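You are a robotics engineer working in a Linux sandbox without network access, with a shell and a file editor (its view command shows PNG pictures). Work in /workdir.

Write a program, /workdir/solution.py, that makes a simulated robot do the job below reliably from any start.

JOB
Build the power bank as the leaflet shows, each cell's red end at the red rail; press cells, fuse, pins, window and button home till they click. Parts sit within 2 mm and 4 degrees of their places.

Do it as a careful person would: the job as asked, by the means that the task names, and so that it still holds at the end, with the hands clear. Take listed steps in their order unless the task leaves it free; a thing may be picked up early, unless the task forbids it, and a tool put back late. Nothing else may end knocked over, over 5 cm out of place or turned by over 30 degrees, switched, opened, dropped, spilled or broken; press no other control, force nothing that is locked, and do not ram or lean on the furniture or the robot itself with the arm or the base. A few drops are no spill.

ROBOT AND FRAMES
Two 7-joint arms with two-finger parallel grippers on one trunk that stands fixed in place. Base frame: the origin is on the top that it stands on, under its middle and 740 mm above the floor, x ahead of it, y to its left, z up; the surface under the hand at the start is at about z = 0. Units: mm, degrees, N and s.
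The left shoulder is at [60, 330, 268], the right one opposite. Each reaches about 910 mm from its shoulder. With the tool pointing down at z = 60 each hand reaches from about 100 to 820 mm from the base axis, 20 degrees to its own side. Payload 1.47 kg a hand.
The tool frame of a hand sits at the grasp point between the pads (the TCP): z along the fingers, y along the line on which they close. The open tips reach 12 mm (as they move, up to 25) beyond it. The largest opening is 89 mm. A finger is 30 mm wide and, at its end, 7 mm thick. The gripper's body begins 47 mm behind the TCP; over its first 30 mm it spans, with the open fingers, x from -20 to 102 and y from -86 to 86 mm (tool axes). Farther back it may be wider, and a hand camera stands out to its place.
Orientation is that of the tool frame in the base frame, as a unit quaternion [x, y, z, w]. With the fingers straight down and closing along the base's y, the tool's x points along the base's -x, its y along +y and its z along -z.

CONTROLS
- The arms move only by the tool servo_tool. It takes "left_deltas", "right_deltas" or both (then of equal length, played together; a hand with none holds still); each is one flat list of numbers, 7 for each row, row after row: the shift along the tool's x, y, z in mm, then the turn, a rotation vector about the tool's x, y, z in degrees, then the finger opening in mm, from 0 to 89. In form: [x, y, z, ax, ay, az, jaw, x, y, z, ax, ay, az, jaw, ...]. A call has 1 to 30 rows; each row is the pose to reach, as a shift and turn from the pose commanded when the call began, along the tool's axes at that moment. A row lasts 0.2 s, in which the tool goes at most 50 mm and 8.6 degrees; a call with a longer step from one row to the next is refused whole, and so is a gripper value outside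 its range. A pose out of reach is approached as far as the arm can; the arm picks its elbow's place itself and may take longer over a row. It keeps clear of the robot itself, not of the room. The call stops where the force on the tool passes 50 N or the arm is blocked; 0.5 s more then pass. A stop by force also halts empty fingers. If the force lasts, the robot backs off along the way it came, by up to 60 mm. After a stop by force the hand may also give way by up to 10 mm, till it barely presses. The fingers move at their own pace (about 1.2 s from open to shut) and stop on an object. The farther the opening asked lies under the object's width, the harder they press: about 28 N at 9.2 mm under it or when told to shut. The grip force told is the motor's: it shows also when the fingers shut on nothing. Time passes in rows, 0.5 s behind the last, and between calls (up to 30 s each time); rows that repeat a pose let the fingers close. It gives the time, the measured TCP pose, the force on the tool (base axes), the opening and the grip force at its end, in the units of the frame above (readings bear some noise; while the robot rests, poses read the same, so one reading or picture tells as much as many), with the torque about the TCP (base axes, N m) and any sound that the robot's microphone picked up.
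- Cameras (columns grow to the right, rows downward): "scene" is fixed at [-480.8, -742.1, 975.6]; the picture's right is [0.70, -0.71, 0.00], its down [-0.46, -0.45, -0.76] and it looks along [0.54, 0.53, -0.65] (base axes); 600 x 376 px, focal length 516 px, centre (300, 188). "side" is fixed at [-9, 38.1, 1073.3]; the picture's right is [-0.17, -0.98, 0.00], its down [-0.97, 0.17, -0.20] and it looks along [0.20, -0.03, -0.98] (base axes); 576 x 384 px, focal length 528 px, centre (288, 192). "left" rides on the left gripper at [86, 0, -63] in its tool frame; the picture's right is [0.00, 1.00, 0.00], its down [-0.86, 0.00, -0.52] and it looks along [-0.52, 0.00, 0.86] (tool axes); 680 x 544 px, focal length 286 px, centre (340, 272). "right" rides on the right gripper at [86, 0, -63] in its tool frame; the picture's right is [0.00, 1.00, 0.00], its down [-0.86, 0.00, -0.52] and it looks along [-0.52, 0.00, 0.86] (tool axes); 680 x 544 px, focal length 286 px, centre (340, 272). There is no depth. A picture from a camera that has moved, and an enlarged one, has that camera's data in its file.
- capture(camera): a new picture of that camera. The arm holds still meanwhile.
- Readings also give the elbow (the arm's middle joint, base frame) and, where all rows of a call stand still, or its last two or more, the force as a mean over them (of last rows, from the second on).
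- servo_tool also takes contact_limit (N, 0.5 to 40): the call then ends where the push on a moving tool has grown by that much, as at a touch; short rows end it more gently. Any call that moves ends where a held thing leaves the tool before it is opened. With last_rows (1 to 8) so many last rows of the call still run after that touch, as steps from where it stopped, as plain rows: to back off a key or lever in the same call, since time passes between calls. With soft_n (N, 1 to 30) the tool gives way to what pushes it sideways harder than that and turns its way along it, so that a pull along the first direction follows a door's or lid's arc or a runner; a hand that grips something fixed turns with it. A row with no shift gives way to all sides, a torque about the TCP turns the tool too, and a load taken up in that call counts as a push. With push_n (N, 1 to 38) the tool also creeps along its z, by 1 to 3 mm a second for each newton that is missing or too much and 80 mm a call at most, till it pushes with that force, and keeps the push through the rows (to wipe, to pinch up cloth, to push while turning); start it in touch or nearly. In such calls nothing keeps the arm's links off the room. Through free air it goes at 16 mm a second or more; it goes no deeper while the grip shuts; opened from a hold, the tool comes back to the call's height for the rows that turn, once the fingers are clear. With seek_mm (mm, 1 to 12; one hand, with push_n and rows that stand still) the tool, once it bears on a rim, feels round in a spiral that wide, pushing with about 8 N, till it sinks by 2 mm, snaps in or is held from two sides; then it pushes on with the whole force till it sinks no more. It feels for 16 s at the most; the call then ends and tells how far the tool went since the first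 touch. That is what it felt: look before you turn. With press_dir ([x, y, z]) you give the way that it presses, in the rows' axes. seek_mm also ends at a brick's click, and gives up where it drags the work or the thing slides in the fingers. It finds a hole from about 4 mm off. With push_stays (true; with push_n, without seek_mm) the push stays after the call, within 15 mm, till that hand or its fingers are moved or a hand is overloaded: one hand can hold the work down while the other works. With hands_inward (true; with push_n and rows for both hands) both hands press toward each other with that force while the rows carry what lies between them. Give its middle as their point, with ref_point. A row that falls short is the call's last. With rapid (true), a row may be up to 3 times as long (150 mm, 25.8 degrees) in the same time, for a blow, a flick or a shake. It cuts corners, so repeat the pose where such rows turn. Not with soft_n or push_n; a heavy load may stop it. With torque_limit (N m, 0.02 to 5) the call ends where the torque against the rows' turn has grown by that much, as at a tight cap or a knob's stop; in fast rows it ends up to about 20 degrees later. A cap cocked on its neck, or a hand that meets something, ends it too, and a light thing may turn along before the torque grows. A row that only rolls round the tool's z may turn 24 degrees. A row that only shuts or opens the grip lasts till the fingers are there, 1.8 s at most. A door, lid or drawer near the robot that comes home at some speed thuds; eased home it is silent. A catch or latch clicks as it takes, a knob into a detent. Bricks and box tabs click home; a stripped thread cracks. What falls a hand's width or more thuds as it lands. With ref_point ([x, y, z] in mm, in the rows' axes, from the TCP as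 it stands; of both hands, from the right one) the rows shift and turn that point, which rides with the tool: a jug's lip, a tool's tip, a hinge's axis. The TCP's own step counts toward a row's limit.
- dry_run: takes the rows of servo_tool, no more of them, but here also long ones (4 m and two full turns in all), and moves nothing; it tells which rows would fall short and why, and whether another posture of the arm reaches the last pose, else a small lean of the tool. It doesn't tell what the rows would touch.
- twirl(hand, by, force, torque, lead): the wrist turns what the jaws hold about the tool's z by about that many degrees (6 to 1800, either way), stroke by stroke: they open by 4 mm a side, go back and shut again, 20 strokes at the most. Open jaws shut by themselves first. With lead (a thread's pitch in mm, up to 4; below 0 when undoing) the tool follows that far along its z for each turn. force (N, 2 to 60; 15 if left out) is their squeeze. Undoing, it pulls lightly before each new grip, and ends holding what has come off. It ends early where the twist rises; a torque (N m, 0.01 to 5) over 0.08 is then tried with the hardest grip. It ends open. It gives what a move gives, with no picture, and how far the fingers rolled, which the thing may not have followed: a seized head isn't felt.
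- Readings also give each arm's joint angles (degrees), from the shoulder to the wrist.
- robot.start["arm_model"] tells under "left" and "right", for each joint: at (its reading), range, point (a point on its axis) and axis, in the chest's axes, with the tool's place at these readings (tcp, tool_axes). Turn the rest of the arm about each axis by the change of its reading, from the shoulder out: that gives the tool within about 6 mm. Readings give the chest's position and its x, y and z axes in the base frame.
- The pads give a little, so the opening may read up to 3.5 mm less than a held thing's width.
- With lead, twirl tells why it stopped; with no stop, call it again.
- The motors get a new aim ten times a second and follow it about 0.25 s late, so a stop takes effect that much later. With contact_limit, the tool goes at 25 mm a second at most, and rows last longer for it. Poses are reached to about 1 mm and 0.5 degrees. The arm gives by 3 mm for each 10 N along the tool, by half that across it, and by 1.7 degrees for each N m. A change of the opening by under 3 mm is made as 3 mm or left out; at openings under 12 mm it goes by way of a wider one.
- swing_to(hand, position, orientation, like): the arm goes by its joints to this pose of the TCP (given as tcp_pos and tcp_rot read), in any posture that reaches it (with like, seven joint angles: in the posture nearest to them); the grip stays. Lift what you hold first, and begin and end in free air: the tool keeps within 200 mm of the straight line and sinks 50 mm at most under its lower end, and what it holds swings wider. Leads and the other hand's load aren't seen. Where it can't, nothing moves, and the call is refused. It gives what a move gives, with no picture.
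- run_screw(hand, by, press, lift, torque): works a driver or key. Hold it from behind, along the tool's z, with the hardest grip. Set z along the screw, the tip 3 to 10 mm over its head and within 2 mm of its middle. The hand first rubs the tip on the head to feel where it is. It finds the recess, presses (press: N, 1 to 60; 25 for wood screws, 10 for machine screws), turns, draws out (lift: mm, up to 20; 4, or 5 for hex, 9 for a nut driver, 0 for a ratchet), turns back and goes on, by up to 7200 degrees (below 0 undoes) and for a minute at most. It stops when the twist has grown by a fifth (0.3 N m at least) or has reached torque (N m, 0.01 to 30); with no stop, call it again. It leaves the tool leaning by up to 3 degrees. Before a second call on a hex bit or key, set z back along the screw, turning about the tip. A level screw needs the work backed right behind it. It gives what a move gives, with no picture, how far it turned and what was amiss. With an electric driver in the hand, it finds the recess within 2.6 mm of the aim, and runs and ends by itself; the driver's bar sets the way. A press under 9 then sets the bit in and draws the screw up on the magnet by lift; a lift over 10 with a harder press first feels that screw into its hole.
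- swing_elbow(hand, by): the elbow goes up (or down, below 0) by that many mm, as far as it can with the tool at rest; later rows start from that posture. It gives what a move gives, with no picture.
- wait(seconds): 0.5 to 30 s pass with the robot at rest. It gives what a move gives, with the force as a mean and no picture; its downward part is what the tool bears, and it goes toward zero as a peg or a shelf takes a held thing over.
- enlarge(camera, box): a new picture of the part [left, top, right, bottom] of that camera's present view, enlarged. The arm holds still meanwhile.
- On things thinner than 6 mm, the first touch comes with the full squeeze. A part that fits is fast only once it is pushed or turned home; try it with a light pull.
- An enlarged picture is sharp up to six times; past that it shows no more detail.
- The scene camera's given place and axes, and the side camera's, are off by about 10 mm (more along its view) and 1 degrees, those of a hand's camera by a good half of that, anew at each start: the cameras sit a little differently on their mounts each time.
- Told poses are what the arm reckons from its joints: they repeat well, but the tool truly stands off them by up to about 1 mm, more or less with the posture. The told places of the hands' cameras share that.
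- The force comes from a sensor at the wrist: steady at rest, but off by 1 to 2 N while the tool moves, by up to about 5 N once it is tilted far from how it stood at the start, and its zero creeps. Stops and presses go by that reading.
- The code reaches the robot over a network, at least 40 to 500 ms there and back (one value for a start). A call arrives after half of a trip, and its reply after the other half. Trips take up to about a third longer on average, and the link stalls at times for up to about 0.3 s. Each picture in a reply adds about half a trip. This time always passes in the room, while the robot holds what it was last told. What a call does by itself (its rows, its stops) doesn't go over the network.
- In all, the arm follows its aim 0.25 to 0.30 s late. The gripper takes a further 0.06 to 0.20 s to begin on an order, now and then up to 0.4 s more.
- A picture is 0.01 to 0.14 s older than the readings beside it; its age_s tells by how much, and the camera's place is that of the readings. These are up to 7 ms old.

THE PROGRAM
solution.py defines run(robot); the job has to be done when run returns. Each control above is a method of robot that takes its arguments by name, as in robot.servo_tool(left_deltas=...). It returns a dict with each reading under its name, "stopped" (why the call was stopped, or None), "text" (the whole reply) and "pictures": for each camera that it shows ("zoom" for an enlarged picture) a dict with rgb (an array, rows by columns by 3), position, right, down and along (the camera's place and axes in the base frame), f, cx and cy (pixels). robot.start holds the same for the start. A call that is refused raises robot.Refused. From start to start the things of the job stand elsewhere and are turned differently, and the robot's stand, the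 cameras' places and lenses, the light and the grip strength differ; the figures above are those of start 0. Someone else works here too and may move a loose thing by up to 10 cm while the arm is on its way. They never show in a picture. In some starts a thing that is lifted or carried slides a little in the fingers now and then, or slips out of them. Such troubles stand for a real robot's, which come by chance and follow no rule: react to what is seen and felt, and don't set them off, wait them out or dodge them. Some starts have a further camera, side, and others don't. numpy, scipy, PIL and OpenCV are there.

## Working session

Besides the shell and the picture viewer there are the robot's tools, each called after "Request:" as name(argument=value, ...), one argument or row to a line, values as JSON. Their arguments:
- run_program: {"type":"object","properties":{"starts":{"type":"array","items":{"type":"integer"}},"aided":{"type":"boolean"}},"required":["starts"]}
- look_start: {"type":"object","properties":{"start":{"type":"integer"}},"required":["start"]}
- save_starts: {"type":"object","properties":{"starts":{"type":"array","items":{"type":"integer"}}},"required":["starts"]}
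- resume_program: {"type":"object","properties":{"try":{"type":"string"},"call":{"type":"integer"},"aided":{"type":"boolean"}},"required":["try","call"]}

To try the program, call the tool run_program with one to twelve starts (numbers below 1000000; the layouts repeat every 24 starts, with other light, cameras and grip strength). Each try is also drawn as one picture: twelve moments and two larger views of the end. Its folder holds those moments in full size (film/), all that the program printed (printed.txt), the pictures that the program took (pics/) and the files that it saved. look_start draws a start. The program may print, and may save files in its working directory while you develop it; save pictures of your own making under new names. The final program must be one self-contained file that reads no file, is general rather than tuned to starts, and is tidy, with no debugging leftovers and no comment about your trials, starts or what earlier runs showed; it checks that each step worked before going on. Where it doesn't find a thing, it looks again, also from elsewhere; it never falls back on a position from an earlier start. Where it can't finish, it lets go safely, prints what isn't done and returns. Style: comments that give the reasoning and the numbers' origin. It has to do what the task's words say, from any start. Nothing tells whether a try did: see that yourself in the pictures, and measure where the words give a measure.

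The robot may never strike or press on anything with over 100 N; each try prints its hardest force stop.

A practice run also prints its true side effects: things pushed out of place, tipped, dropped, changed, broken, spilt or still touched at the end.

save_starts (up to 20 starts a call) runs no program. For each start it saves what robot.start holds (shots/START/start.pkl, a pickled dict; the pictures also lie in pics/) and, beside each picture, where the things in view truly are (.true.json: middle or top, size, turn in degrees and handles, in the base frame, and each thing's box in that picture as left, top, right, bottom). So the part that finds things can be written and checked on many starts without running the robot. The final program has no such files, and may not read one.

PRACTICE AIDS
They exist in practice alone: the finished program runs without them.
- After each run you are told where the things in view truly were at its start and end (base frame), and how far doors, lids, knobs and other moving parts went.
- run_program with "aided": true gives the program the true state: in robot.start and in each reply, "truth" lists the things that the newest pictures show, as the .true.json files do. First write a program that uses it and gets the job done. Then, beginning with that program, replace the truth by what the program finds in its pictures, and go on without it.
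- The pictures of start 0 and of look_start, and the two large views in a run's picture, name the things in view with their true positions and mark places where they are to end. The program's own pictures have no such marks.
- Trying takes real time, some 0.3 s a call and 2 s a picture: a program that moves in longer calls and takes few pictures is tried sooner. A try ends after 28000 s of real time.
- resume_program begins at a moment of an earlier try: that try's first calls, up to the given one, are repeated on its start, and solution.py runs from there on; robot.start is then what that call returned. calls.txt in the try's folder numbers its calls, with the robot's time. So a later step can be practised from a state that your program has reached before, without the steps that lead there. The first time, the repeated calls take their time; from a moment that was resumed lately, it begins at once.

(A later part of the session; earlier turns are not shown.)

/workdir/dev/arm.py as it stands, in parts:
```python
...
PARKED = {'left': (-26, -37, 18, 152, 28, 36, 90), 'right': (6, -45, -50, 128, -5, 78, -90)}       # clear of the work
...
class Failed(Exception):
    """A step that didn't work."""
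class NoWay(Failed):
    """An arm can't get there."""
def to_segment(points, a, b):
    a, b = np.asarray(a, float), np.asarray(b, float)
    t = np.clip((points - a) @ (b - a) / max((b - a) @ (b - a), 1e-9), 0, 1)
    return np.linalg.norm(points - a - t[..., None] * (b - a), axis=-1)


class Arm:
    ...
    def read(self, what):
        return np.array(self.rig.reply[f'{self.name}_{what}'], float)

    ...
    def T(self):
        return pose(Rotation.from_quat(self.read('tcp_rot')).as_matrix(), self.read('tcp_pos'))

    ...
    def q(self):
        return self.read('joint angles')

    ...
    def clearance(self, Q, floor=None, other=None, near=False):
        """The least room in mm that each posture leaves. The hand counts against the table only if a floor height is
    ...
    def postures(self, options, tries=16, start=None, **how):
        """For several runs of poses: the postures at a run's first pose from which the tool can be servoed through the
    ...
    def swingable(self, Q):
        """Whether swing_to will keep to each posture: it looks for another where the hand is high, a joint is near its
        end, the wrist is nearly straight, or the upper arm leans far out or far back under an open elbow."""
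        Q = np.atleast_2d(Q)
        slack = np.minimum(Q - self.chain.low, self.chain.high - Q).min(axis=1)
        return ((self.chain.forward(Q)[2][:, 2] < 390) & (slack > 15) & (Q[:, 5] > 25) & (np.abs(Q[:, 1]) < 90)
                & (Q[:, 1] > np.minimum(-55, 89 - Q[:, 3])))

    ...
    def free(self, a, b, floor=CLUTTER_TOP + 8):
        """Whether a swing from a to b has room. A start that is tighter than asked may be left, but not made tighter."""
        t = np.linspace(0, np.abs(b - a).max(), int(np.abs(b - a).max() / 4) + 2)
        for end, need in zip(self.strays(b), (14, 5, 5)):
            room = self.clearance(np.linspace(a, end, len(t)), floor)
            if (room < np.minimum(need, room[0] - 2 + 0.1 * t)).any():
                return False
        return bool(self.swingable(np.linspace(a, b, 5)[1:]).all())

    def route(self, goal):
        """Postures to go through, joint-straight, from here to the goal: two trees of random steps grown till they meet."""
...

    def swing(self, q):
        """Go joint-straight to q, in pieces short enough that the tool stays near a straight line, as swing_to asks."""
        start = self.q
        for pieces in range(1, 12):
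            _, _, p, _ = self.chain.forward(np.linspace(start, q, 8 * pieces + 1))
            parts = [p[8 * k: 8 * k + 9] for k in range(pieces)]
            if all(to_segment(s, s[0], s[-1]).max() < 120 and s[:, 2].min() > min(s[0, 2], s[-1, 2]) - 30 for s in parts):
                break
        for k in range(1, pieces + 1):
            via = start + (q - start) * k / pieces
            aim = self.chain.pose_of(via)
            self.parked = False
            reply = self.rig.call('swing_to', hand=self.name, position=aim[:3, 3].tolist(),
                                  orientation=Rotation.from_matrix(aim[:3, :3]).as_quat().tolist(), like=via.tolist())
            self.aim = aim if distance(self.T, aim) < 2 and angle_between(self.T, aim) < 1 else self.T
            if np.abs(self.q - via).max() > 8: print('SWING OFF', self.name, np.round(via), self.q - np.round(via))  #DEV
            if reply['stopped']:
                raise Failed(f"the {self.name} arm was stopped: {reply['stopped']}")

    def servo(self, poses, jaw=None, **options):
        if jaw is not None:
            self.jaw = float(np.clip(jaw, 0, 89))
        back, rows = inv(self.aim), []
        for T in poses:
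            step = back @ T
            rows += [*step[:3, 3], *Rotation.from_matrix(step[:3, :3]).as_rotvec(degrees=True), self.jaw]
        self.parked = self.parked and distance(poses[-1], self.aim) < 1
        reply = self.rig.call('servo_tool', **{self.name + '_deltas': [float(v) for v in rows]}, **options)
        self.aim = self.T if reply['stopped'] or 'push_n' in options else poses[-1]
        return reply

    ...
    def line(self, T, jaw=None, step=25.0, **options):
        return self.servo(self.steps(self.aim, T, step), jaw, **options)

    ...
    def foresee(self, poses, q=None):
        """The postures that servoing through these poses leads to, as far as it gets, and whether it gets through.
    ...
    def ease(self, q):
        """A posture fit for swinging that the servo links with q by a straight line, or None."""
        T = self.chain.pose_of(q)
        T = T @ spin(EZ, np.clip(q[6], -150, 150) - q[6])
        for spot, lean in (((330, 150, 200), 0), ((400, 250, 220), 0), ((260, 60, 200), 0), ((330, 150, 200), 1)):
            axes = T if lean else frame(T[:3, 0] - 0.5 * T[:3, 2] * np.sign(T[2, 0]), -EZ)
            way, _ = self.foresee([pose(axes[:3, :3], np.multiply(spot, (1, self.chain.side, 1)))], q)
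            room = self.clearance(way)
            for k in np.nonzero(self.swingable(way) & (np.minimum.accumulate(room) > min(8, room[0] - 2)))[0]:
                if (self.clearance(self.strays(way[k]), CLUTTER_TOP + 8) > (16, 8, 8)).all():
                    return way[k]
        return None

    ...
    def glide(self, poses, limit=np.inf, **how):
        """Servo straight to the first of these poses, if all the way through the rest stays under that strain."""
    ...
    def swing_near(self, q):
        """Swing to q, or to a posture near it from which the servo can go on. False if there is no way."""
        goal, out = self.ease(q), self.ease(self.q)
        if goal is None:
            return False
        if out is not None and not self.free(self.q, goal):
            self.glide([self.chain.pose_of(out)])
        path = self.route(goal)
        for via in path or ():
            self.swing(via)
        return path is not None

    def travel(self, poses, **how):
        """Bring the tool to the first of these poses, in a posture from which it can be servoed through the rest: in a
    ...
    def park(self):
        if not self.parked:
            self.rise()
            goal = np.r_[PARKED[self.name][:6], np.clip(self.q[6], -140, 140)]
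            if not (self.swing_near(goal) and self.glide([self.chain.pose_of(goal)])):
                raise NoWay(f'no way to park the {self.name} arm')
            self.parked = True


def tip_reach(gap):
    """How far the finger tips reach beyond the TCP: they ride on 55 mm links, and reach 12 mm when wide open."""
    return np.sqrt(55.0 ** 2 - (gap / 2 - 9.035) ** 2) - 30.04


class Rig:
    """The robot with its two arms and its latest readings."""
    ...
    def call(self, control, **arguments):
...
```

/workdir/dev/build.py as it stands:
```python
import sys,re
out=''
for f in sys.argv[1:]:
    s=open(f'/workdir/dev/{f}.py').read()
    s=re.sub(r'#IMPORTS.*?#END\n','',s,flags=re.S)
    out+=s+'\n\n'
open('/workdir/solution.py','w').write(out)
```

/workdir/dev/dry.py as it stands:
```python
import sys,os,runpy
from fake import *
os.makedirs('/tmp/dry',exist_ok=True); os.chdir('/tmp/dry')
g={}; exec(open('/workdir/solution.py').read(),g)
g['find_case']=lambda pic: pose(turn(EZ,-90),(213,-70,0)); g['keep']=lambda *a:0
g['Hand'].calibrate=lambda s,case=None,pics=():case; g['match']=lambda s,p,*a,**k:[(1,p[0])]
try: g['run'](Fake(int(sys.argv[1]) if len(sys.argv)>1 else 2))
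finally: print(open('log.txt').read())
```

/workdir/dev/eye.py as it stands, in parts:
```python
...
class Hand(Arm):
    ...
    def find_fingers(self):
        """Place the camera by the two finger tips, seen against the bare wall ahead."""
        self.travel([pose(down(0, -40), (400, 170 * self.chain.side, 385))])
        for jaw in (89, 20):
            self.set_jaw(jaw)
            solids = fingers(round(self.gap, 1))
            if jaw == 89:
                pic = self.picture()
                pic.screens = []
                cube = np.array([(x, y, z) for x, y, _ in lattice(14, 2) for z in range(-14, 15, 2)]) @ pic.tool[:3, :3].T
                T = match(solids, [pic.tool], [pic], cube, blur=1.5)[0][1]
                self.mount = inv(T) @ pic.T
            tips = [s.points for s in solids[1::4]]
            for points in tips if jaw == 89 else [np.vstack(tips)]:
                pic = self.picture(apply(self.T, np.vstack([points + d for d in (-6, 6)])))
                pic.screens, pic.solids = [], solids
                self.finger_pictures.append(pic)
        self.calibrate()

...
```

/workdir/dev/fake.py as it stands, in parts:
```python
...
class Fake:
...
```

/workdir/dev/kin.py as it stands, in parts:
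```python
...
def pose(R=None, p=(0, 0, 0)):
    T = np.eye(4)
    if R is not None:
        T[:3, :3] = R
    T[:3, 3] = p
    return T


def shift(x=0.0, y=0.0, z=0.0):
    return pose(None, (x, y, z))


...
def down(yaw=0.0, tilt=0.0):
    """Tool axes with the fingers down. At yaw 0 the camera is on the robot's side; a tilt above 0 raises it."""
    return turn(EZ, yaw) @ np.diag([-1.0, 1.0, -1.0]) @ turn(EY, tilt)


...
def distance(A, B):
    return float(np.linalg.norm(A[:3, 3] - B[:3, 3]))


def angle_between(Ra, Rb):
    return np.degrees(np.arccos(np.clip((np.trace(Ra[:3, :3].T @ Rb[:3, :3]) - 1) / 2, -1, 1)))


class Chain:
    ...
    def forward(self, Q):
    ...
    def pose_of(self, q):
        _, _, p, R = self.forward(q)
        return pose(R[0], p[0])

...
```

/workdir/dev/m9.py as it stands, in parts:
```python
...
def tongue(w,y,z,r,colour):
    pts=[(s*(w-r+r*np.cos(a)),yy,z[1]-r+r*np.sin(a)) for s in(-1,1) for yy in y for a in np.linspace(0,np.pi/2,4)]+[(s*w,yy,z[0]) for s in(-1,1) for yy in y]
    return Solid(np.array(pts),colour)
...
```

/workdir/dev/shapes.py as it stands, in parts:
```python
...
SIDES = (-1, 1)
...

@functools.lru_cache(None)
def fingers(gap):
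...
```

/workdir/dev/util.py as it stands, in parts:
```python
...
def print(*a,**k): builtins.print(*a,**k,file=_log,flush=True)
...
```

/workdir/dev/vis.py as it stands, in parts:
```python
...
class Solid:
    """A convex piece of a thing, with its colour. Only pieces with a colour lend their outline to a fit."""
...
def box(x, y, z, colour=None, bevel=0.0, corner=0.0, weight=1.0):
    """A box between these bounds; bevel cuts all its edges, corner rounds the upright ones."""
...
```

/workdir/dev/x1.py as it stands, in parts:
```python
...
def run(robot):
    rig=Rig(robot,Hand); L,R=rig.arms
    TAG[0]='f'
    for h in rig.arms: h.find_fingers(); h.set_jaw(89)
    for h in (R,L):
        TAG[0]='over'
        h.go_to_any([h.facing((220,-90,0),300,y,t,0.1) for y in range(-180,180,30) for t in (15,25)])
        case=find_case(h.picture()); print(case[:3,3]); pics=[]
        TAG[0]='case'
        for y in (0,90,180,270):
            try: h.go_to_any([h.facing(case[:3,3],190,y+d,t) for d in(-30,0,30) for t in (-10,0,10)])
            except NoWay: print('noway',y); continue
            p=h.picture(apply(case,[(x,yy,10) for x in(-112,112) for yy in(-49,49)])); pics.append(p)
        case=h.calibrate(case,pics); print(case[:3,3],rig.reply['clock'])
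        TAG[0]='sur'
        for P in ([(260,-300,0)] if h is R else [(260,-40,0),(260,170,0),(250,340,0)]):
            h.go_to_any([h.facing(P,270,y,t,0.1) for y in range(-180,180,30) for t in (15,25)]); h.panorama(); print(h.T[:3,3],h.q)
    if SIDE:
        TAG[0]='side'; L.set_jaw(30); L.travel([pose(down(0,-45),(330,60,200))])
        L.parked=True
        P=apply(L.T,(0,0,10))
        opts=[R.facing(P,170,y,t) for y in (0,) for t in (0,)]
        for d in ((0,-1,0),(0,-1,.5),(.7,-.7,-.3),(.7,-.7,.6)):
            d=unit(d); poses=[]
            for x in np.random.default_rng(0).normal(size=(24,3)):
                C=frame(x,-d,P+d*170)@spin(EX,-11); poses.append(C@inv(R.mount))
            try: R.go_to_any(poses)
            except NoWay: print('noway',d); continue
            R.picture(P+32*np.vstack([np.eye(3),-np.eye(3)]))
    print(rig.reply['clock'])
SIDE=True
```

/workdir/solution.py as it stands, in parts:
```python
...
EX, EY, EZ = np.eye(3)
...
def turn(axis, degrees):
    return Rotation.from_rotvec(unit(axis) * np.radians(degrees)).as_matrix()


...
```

View /tmp/a.png

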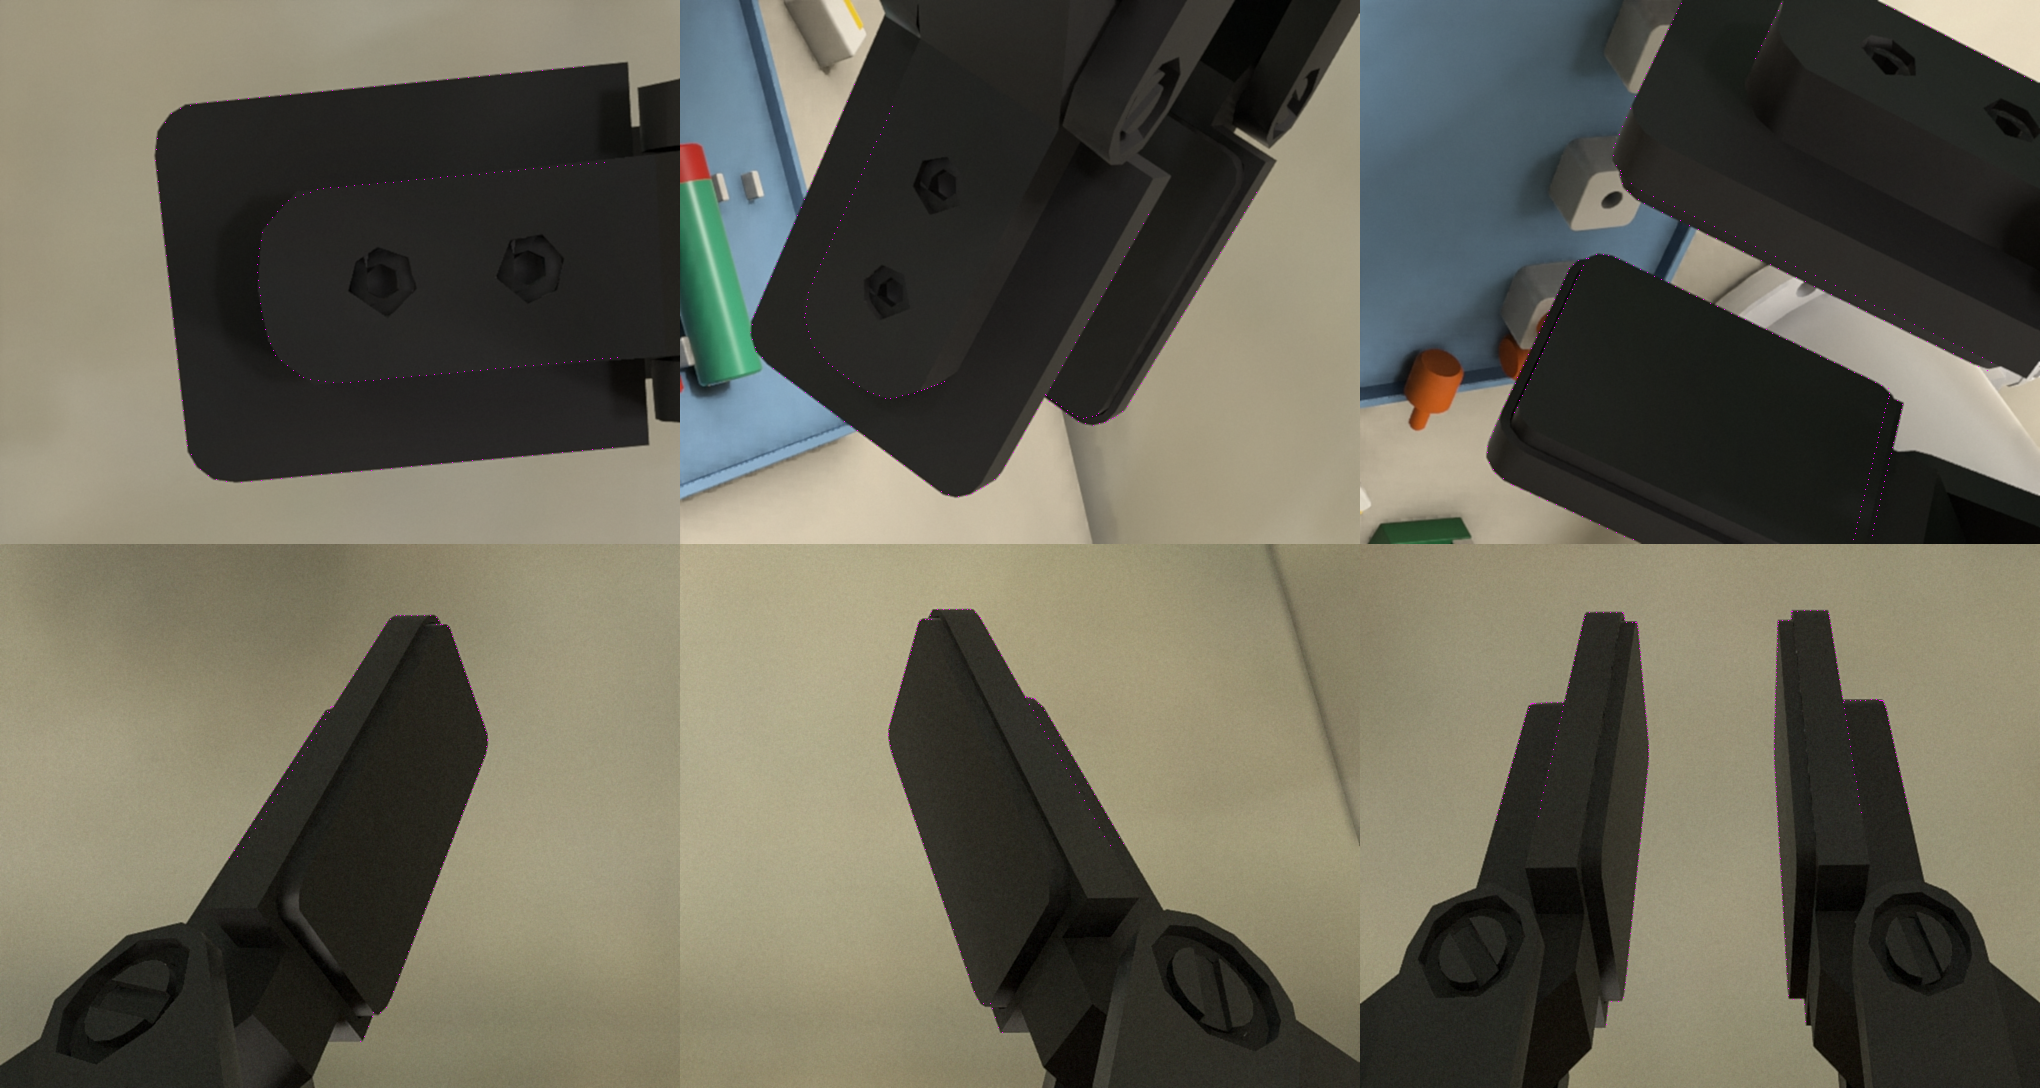

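```bash
cd /workdir/dev; python3 - <<'EOF'
s=open('shapes.py').read()
a=s.index('@functools.lru_cache')
s=s[:a]+'''def tongue(half, y, z, corner):
    """A black plate whose two corners at the far end are rounded."""
    rim = [(half - corner + corner * np.cos(a), z[1] - corner + corner * np.sin(a)) for a in np.linspace(0, np.pi / 2, 4)]
    return Solid(np.array([(s * x, v, w) for x, w in [*rim, (half, z[0])] for s in SIDES for v in y]), 'black')


@functools.lru_cache(None)
def fingers(gap):
    """The fingers at this opening, in the tool frame: pad, plate, rib and the linkage behind them."""
    tip, half = tip_reach(gap), gap / 2 + 0.15
    return [solid for a in SIDES for solid in (
        tongue(14.7, (a * half, a * (half + 3)), (tip - 37.5, tip - 1.2), 2.9),
        tongue(16, (a * (half + 2), a * (half + 6.9)), (tip - 39.8, tip), 3.8),
        tongue(7.8, (a * (half + 6), a * (half + 13.9)), (tip - 45, tip - 7.9), 5.5),
        box((-17, 19), (a * (half + 2), a * (half + 24)), (tip - 75, tip - 37)))]
'''
open('shapes.py','w').write(s)
EOF
cat > t1.py <<'EOF'
from fake import *
for s in range(24):
    rig=Rig(Fake(s)); L,R=rig.arms
    P=pose(down(0,-40),(400,170,385)); way,ok=L.foresee([P])
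    print(s,L.T[:3,3],R.T[:3,3],L.q,L.clearance(L.q),R.clearance(R.q),ok,L.clearance(way)[[1,2,-1]],way[-1])
EOF
python3 t1.py
```

```text
0 [356.1 161.1 333.6] [ 420.6 -194.4  238.2] [  26.5  -26.9    2.3  125.1    1.3   81.7 -151.6] [1.6] [67.5] True [ -4.4  -9.8 -17.7] [  21.2  -47.1   10.4  144.4  -15.7   48.  -142.3]
1 [424.7 184.1 265.5] [ 459.7 -186.4  269. ] [  38.5  -16.7  -14.9  127.3   -4.6   69.  -154.2] [2.4] [51.8] True [-12.3 -24.7 -51. ] [  33.2  -45.9    2.   143.7  -26.4   51.1 -134. ]
2 [358.3 157.7 318.6] [ 364.2 -144.1  324.3] [  26.6  -26.3    2.7  127.1    1.2   79.2 -151.3] [3.4] [21.4] True [ -3.1  -8.7 -17.7] [  21.2  -47.1   10.4  144.4  -15.7   48.  -142.3]
3 [393.1 244.3 313.6] [454.8 -85.5 269. ] [  19.7  -26.5   -4.2  128.1   -1.9   78.4 -163.7] [-1.4] [51.9] True [-6.  -9.6 -7.5] [  18.   -47.6   12.7  144.5  -12.5   47.4 -144.8]
4 [418.6 196.9 286.6] [ 422.2 -189.6  271.6] [  25.3  -18.7   -4.3  126.2   -1.5   72.3 -158.4] [10.5] [49.7] True [  1.1  -6.7 -21.3] [  22.4  -47.     9.6  144.4  -16.8   48.3 -141.4]
5 [409.  216.1 289.9] [ 372.  -121.5  298.8] [  24.   -21.7   -5.   128.1   -1.9   73.5 -160.2] [3.6] [34.6] True [ -4.  -10.2 -18. ] [  21.3  -47.1   10.3  144.4  -15.8   48.  -142.2]
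6 [406.6 221.3 289.2] [380.2 -94.4 333.5] [  27.5  -22.7   -8.5  128.8   -3.4   73.7 -159.4] [-4.8] [2.6] True [-12.9 -19.4 -26.8] [  24.3  -46.6    8.3  144.3  -18.6   48.6 -140. ]
7 [422.8 189.8 306.9] [ 429.3 -172.8  286.1] [  38.8  -18.3  -15.2  121.8   -4.9   75.9 -154.4] [-3.] [35.1] True [-16.2 -27.5 -52. ] [  33.6  -45.9    1.7  143.6  -26.7   51.2 -133.7]
8 [426.7 178.5 307.7] [ 364.4 -143.3  329.2] [  39.3  -16.6  -14.7  120.3   -4.3   75.8 -153.7] [3.1] [18.] True [-11.4 -23.9 -53. ] [  34.   -45.9    1.4  143.6  -27.1   51.3 -133.5]
9 [369.9 130.  335.3] [ 432.8 -165.   291.6] [  39.9  -21.5   -5.7  120.5   -2.1   81.  -145. ] [1.2] [29.4] True [-10.6 -21.4 -49.6] [  32.7  -45.9    2.3  143.7  -26.    50.9 -134.3]
10 [490.6  96.7 246.3] [ 384.7 -257.   317.4] [  12.3    3.2   16.5  110.3   -1.    66.6 -150.8] [58.4] [12.6] True [56.4 40.8  8. ] [  13.3  -48.6   16.1  144.7   -7.7   46.9 -148.5]
11 [442.  137.5 275.6] [ 431.4 -169.3  294.5] [  40.3   -9.8  -12.6  119.4   -2.3   70.2 -151.4] [29.1] [27.] True [  9.5  -8.1 -55. ] [  34.8  -45.9    0.9  143.5  -27.7   51.6 -132.9]
12 [443.6 131.4 259.4] [ 436.2 -155.5  256.1] [  41.    -8.5  -12.9  120.7   -2.    67.6 -151. ] [33.7] [65.3] True [ 12.7  -6.2 -56.3] [  35.4  -45.8    0.5  143.5  -28.2   51.7 -132.6]
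13 [428.7 174.5 261.5] [ 368.5 -132.   317.4] [  38.8  -15.   -14.5  126.5   -4.    68.1 -153.7] [8.4] [22.5] True [ -7.6 -21.1 -51.5] [  33.4  -45.9    1.8  143.6  -26.6   51.1 -133.8]
14 [362.5 149.7 319.5] [ 440.8 -215.6  252.6] [  34.1  -24.8   -2.7  125.8   -1.2   78.9 -148. ] [-3.8] [67.4] True [-12.5 -20.2 -36.4] [  27.7  -46.4    5.8  144.   -21.7   49.5 -137.7]
15 [365.1 142.1 345.6] [ 369.3 -130.7  313.5] [  36.9  -23.3   -4.2  120.4   -1.7   82.9 -146.7] [-2.2] [25.1] True [-12.2 -21.3 -43.3] [  30.3  -46.1    4.   143.9  -23.9   50.2 -135.9]
16 [429.  173.1 239.5] [ 422.9 -187.   251.8] [  38.6  -13.9  -14.4  129.2   -3.8   64.4 -153.8] [12.] [67.5] True [ -5.5 -19.8 -51.1] [  33.2  -46.     2.   143.7  -26.4   51.1 -134. ]
17 [449.6 108.1 283.8] [ 433.5 -229.   318.9] [  27.    -5.7    2.5  114.1    0.2   71.7 -150.6] [37.8] [2.1] True [ 22.6  20.  -25.8] [  24.   -46.7    8.4  144.3  -18.3   48.6 -140.3]
18 [474.  245.8 239.7] [ 430.4 -170.3  243. ] [  50.1  -11.8  -36.3  125.    -7.5   64.7 -162.4] [-3.7] [67.5] True [-29.6 -48.  -75.6] [  43.8  -45.9   -5.2  142.9  -34.6   54.7 -127.6]
19 [449.1 112.8 239.2] [ 430.6 -170.   282.5] [  26.6   -4.9    2.5  120.6    0.2   64.3 -151. ] [52.5] [38.8] True [ 36.   20.4 -24.9] [  23.7  -46.7    8.7  144.2  -18.    48.5 -140.5]
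20 [432.7 164.4 272.5] [ 391.6 -246.4  337.4] [  39.4  -13.8  -14.   123.6   -3.5   69.8 -153. ] [13.3] [-7.4] True [ -3.4 -17.9 -52.8] [  34.   -45.9    1.4  143.6  -27.    51.3 -133.5]
21 [376.6 107.3 342.7] [ 397.1 -235.9  329.8] [  44.1  -17.9   -7.5  116.2   -2.3   81.6 -142.7] [0.9] [-4.3] True [ -3.3 -17.6 -58.4] [  36.3  -45.8   -0.2  143.4  -28.9   52.  -132.1]
22 [367.4 134.5 307.4] [ 343.1 -189.8  340.9] [  40.3  -22.5   -6.5  125.9   -2.6   76.5 -145.2] [-3.2] [31.6] True [-14.8 -24.9 -49.9] [  32.8  -46.     2.2  143.7  -26.1   50.9 -134.2]
23 [432.  167.  263.7] [ 429.6 -263.6  315. ] [  39.1  -13.9  -14.1  125.2   -3.7   68.3 -153.3] [12.6] [6.2] True [ -4.3 -18.6 -52.3] [  33.7  -45.9    1.6  143.6  -26.8   51.2 -133.6]
```

```bash
cd /workdir/dev; python3 - <<'EOF'
s=open('arm.py').read()
s=s.replace("(((330, 150, 200), 0), ((400, 250, 220), 0), ((260, 60, 200), 0), ((330, 150, 200), 1))","(((330, 150, 200), 0), ((450, 70, 270), 0), ((400, 250, 220), 0), ((260, 60, 200), 0), ((330, 150, 200), 1))")
open('arm.py','w').write(s)
s=open('eye.py').read()
s=s.replace("""        self.travel([pose(down(0, -40), (400, 170 * self.chain.side, 385))])
""","""        self.park()
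        self.travel([pose(down(0, -38), self.T[:3, 3])])
""")
open('eye.py','w').write(s)
s=open('x1.py').read()
s=s.replace("for h in rig.arms: h.find","for h in (R,L): h.find").replace("SIDE=True","SIDE=False")
open('x1.py','w').write(s)
EOF
python3 build.py kin vis arm shapes eye util x1; for s in $(seq 0 23); do python3 dry.py $s 2>&1 | tail -2 | tr '\n' ' '; done
```

```text
79.00000000000048    File "<string>", line 789, in park NoWay: no way to park the right arm 77.80000000000035  79.20000000000041  80.60000000000042  72.00000000000044  83.80000000000042  92.00000000000048  81.80000000000041  75.00000000000037  79.6000000000004  78.2000000000004  72.0000000000003  77.60000000000039  73.8000000000004  80.80000000000044    File "<string>", line 789, in park NoWay: no way to park the right arm 78.60000000000045  77.8000000000004  75.60000000000038  86.20000000000047  77.40000000000033  80.20000000000037  81.20000000000039  
```

```bash
cd /workdir/dev; cat > t1.py <<'EOF'
from fake import *
for s in (1,16):
    rig=Rig(Fake(s)); L,R=rig.arms
    goal=np.r_[PARKED['right'][:6], np.clip(R.q[6], -140, 140)]
    print(R.q,R.clearance(R.q),R.swingable(R.q),R.ease(goal),R.ease(R.q),R.free(R.q,goal),R.route(goal))
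    print(R.clearance(np.linspace(R.q,goal,12),56),R.swingable(np.linspace(R.q,goal,12)))
    print(R.clearance(R.q,56),R.T[:3,3])
EOF
python3 t1.py
```

```text
[ 100.   -32.4  -66.2  119.1  -30.2   77.1 -135. ] [51.8] [ True] [   6.  -45.  -50.  128.   -5.   78. -135.] [ 100.   -32.4  -66.2  119.1  -30.2   77.1 -135. ] True [array([   6.,  -45.,  -50.,  128.,   -5.,   78., -135.])]
[51.8 49.8 47.8 45.6 43.3 41.  38.7 44.3 63.7 67.5 67.5 67.5] [ True  True  True  True  True  True  True  True  True  True  True  True]
[51.8] [ 459.7 -186.4  269. ]
[  81.5  -27.7  -51.6  128.5  -22.6   71.1 -138.8] [67.5] [ True] [   6.   -45.   -50.   128.    -5.    78.  -138.8] [  81.5  -27.7  -51.6  128.5  -22.6   71.1 -138.8] True [array([   6. ,  -45. ,  -50. ,  128. ,   -5. ,   78. , -138.8])]
[67.5 64.4 59.5 54.8 50.4 46.2 44.3 51.  67.5 67.5 67.5 67.5] [ True  True  True  True  True  True  True  True  True  True  True  True]
[67.5] [ 422.9 -187.   251.8]
```

```bash
cd /workdir/dev; cat > t1.py <<'EOF'
import sys,os
from fake import *
os.chdir('/tmp/dry')
g={}; exec(open('/workdir/solution.py').read(),g)
g['find_case']=lambda pic: pose(turn(EZ,-90),(213,-70,0)); g['keep']=lambda *a:0
g['Hand'].calibrate=lambda s,case=None,pics=():case; g['match']=lambda s,p,*a,**k:[(1,p[0])]
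for s in (1,16):
  try: g['run'](Fake(s))
  except Exception as e:
    tb=e.__traceback__
    while tb.tb_next: tb=tb.tb_next
    R=tb.tb_frame.f_locals['self']; goal=tb.tb_frame.f_locals['goal']
    print(R.q,R.T[:3,3],R.clearance(R.q),R.clearance(R.q,56),R.swingable(R.q),R.ease(goal),R.ease(R.q),R.free(R.q,goal),R.route(goal))
    print(R.clearance(np.linspace(R.q,goal,12),56),R.swingable(np.linspace(R.q,goal,12)))
EOF
python3 t1.py
```

```text
[  98.79  -86.12  -66.27  136.4   -46.34  115.01 -113.84] [ 309.02 -300.23  176.39] [67.46] [67.46] [False] [   6.    -45.    -50.    128.     -5.     78.   -113.84] None False [array([ 129.19,   60.11, -104.82,  134.3 ,   -8.78,   87.68,  -92.22]), array([   6.  ,  -45.  ,  -50.  ,  128.  ,   -5.  ,   78.  , -113.84])]
[67.46 67.46 67.46 67.46 67.46 67.46 67.46 67.46 67.46 67.46 67.46 67.46] [False False False False False False False False False  True  True  True]
[ 101.12  -90.97  -65.18  135.88  -47.77  118.7  -110.56] [ 308.78 -299.94  176.58] [67.45] [67.45] [False] [   6.    -45.    -50.    128.     -5.     78.   -110.56] None False [array([ -59.38,   55.66,  -88.86,  132.44,  -10.08,  102.19, -153.98]), array([   6.  ,  -45.  ,  -50.  ,  128.  ,   -5.  ,   78.  , -110.56])]
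[67.45 67.45 67.45 67.45 67.45 67.45 67.45 67.45 67.45 67.45 67.45 67.45] [False False False False False False False False False  True  True  True]
```

```bash
cd /workdir/dev; python3 - <<'EOF'
s=open('arm.py').read()
s=s.replace("""        return bool(self.swingable(np.linspace(a, b, 5)[1:]).all())
""","""        return self.stations(a, b) is not None

    def stations(self, a, b):
        \"\"\"Where to halt on the joint-straight way from a to b so that the tool stays near a straight line in between,
        as swing_to asks; None if a halt would fall on a posture that it doesn't keep to.\"\"\"
        Q = np.linspace(a, b, 25)
        p, fit_to_halt, at, halts = self.chain.forward(Q)[2], self.swingable(Q), 0, []
        while at < 24:
            at = next((k for k in range(24, at, -1) if fit_to_halt[k] and to_segment(p[at:k + 1], p[at], p[k]).max() < 150
                       and p[at:k + 1, 2].min() > min(p[at, 2], p[k, 2]) - 30), None)
            if at is None:
                return None
            halts.append(Q[at])
        return halts
""")
a=s.index("    def swing(self"); b=s.index("    def servo(self")
s=s[:a]+'''    def swing(self, q):
        aim = self.chain.pose_of(q)
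        self.parked = False
        reply = self.rig.call('swing_to', hand=self.name, position=aim[:3, 3].tolist(),
                              orientation=Rotation.from_matrix(aim[:3, :3]).as_quat().tolist(), like=q.tolist())
        self.aim = aim if distance(self.T, aim) < 2 and angle_between(self.T, aim) < 1 else self.T
        if np.abs(self.q - q).max() > 8: print('SWING OFF', self.name, np.round(q), self.q - np.round(q))  #DEV
        if reply['stopped']:
            raise Failed(f"the {self.name} arm was stopped: {reply['stopped']}")

'''+s[b:]
s=s.replace("""        path = self.route(goal)
        for via in path or ():
            self.swing(via)
        return path is not None
""","""        for _ in range(4):
            path = self.route(goal)
            if path is None:
                return False
            for via in [halt for a, b in zip([self.q, *path], path) for halt in self.stations(a, b) or [b]]:
                self.swing(via)
                if np.abs(self.q - via).max() > 10:                 # it took another posture: plan anew from there
                    break
            if np.abs(via - goal).max() < 1:
                return True
        return False
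""")
s=s.replace("""            if not (self.swing_near(goal) and self.glide([self.chain.pose_of(goal)])):
                raise NoWay(f'no way to park the {self.name} arm')
""","""            self.swing_near(goal)
            self.travel([self.chain.pose_of(goal)])
""")
open('arm.py','w').write(s)
EOF
cat > t2.py <<'EOF'
from fake import *
import time,sys
rng=np.random.default_rng(int(sys.argv[1])); F=Fake(int(sys.argv[1])); rig=Rig(F); L,R=rig.arms; R.park(); L.park()
bad=n=0; t0=time.time(); sw=[0]; o=F.swing_to
def st(**k): sw[0]+=1; return o(**k)
F.swing_to=st
for k in range(60):
    a=L if rng.random()<.7 else R
    p=rng.uniform((120,-200,25),(400,420,25)) if a is L else rng.uniform((80,-350,25),(350,200,25))
    T=pose(down(rng.uniform(-180,180),rng.choice([0,0,0,15,30])),p); run=[shift(z=70)@T,T]
    try:
        a.other.park()
        c,_,Q=a.postures([run])
        if not len(c): continue
        n+=1; a.travel(run); a.line(T)
    except Failed as e: bad+=1; print(k,a.name,e,p,c[:1],Q[:1],a.q)
print(n,bad,sw,time.time()-t0,F.state['clock'])
EOF
python3 t2.py 1 & python3 t2.py 16; wait; python3 t2.py 3 & python3 t2.py 7; wait
```

```text
16 left no way for the left arm [208.7 228.6  25. ] [239.5] [[ 152.2   23.5 -131.5  157.3 -153.5  -41.9  -39.5]] [-76.7 -49.3 127.5  91.8  26.8  64.2 105.4]
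21 left no way for the left arm [237.9 212.3  25. ] [138.2] [[ 137.7   20.2 -116.6  150.9 -152.5  -41.8   29.5]] [-61.5 -53.6 115.2  99.2  29.1  82.9 130.9]
26 left no way for the left arm [261.7 286.8  25. ] [224.] [[  76.2   59.  -106.1  163.6 -111.6  -79.5    9.6]] [-72.  -52.8 130.5  83.   18.9  83.8 134.1]
36 left no way for the left arm [182.3 148.5  25. ] [108.6] [[ 136.5   59.1 -108.   156.6 -118.7  -68.6   85.4]] [ -26.   -37.    18.   152.    28.    36.  -113.4]
47 left no way for the left arm [249.7 348.4  25. ] [138.6] [[  80.7   55.4 -113.8  161.5 -123.3  -64.3  107.3]] [ 38.1 -16.   35.1 160.4  16.6  33.9  87.8]
55 left no way for the left arm [238.8 156.9  25. ] [62.8] [[-42.3  19.3  98.4 143.9 151.2 -42.8  63.5]] [-26.  -37.   18.  152.   28.   36.  -51.9]
56 right no way for the right arm [  95.1 -137.9   25. ] [155.2] [[ 156.    79.8 -110.3  163.5 -112.2  -85.8  -51.9]] [  6. -45. -50. 128.  -5.  78.  -6.]
42 7 [70] 7.7240166664123535 375.3999999999972
2 left no way for the left arm [163.4 228.8  25. ] [155.] [[ 141.3   52.5 -126.1  168.9 -132.   -59.6  146.3]] [-26.  -37.   18.  152.   28.   36.  -94.1]
4 left no way for the left arm [ 234.1 -114.    25. ] [46.7] [[-58.2 -50.   99.6 131.4 -82.6 -58.9  80.1]] [-50.5 -25.8 113.5 128.2  24.6  59.3 153.8]
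10 left no way for the left arm [209.3 215.2  25. ] [113.7] [[ 127.2   49.7 -115.4  161.  -127.   -59.7 -140.5]] [-26.  -37.   18.  152.   28.   36.  -94.4]
14 left no way for the left arm [142.6 133.6  25. ] [107.5] [[-41.   17.5 119.1 150.4 156.3 -40.7 -52.4]] [ -4.7 -17.7  51.8 158.2  24.4  35.4   9.5]
18 right no way for the right arm [ 162.7 -160.2   25. ] [106.8] [[ 157.    32.8 -117.1  156.1 -139.6  -48.    76.8]] [   6.  -45.  -50.  128.   -5.   78. -140.]
21 right no way for the right arm [ 167.6 -154.7   25. ] [92.7] [[ 54.4  -6.2  26.4 151.6 161.2 -39.3 -60.4]] [   6.  -45.  -50.  128.   -5.   78. -140.]
22 left no way for the left arm [297.   80.6  25. ] [62.5] [[ -30.9  -38.1   67.8  157.  -103.9  -25.8  132.4]] [-26.  -37.   18.  152.   28.   36.  133.4]
24 left no way for the left arm [211.7 418.2  25. ] [153.8] [[-101.   -68.3   78.3  154.  -137.3  -58.9 -117.3]] [-26.  -37.   18.  152.   28.   36.  133.4]
26 left no way for the left arm [198.9 196.   25. ] [127.4] [[ 147.4   29.1 -120.7  156.3 -144.1  -45.5 -157.6]] [  43.6   28.8   36.2  111.1   -5.3   54.  -121.9]
30 left no way for the left arm [170.3 256.4  25. ] [191.1] [[  -1.1  -27.1   24.   165.  -163.6  -41.2  145. ]] [-73.5 -45.9 117.2 107.7  48.6  58.4 155. ]
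34 left no way for the left arm [172.2 201.8  25. ] [234.2] [[ 170.2   24.7 -135.2  159.1 -153.9  -42.    -3.6]] [-26. -37.  18. 152.  28.  36. 140.]
41 left no way for the left arm [172.4 121.7  25. ] [88.1] [[-32.2  17.3 105.  146.  154.3 -41.6  43.8]] [ 12.2 -42.5  26.5 163.8  20.9  57.3 158.3]
46 right no way for the right arm [ 184.7 -170.4   25. ] [108.4] [[ 134.7   59.9 -110.9  159.9 -119.8  -68.6  -18.8]] [  6.  -45.  -50.  128.   -5.   78.  129.5]
54 left no way for the left arm [261.1 375.9  25. ] [155.7] [[-23.7  -8.   32.7 152.4 162.8 -37.9 -67.4]] [-80.  -56.  120.9  87.1  28.2  87.2 135.1]
43 14 [56] 7.914741039276123 303.99999999999756
0 left no way for the left arm [186.3 296.8  25. ] [158.5] [[ -19.3  -27.3   23.3  165.3 -164.   -41.2 -156.6]] [ -26.  -37.   18.  152.   28.   36. -140.]
2 left no way for the left arm [240.6 163.8  25. ] [74.] [[  71.6  -12.8  -10.7  155.1  152.9  -29.5 -112. ]] [ -26.  -37.   18.  152.   28.   36. -140.]
9 left no way for the left arm [161. 233.  25.] [177.2] [[ 143.3   50.7 -128.2  169.2 -134.1  -57.8  106.9]] [-26.6 -27.2  21.3 170.9  42.5  34.6 -96.5]
13 right no way for the right arm [ 293.3 -320.2   25. ] [139.8] [[  46.9  -47.5  -43.1  170.7  131.7  -25.2 -163.4]] [-12.5  -6.3  66.2 149.3  10.5  33.7 -29.2]
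18 left no way for the left arm [254.6 132.5  25. ] [79.7] [[  87.9   26.1  -54.   124.8 -156.4  -57.4  -20.2]] [  24.8  -11.5   12.1  155.7   14.5   49.  -156.2]
48 left no way for the left arm [255.8 308.8  25. ] [116.1] [[  86.8   67.1 -111.1  161.8 -116.9  -74.5   60.4]] [ -26.  -37.   18.  152.   28.   36. -140.]
50 left no way for the left arm [173.3 110.9  25. ] [119.8] [[ -81.    12.4  163.7  154.9  149.7  -30.7 -104.7]] [ -26.  -37.   18.  152.   28.   36. -140.]
38 7 [53] 6.959215879440308 302.39999999999776
13 right no way for the right arm [ 258.8 -277.6   25. ] [96.5] [[  96.6   60.7 -110.3  159.4 -119.1  -69.4  137.1]] [  6.  -45.  -50.  128.   -5.   78.   78.8]
14 right no way for the right arm [ 233.8 -270.    25. ] [138.2] [[ 120.7   34.3 -121.5  159.  -139.9  -48.3  170.8]] [  6.  -45.  -50.  128.   -5.   78.   78.8]
21 right no way for the right arm [ 116.9 -119.6   25. ] [159.4] [[ 76.3  -7.1  21.  152.1 159.  -37.  -70.9]] [ 82.1 -68.1 -76.  161.2 -69.7  73.7  61.2]
30 left no way for the left arm [286.5 208.8  25. ] [111.5] [[  66.2  -13.8  -23.   154.2  152.3  -28.  -127.3]] [ -25.9  -13.6   29.6  159.1   12.2   33.3 -149.9]
43 left no way for the left arm [277.8 385.8  25. ] [142.3] [[ 42.7  -4.8 -32.8 150.2 152.5 -40.2 -56.9]] [-26.  -37.   18.  152.   28.   36.   98.2]
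45 right no way for the right arm [ 181.8 -145.6   25. ] [97.1] [[  45.8  -18.4   -3.6  159.1 -163.9  -27.8  131.3]] [  6.  -45.  -50.  128.   -5.   78.   23.7]
46 left no way for the left arm [212.4  83.6  25. ] [66.] [[   7.9   -4.6   34.4  146.  -152.5  -30.1  110.4]] [-26.  -37.   18.  152.   28.   36.  137.6]
51 left no way for the left arm [138.  121.6  25. ] [153.5] [[  7.4  63.5  96.1 147.  119.8 -82.7  38.9]] [-26. -37.  18. 152.  28.  36. 140.]
52 left no way for the left arm [270.1 264.   25. ] [82.4] [[127.8  -4.1 -64.  159.3 131.7 -44.9 -28.9]] [-26. -37.  18. 152.  28.  36. 140.]
57 left no way for the left arm [352.6 370.1  25. ] [77.6] [[  37.9   -0.5  -29.7  142.9  155.   -32.  -101.5]] [ -18.9   -8.1   53.5  151.9   11.9   33.5 -138.3]
47 10 [73] 9.780149936676025 392.39999999999696
```

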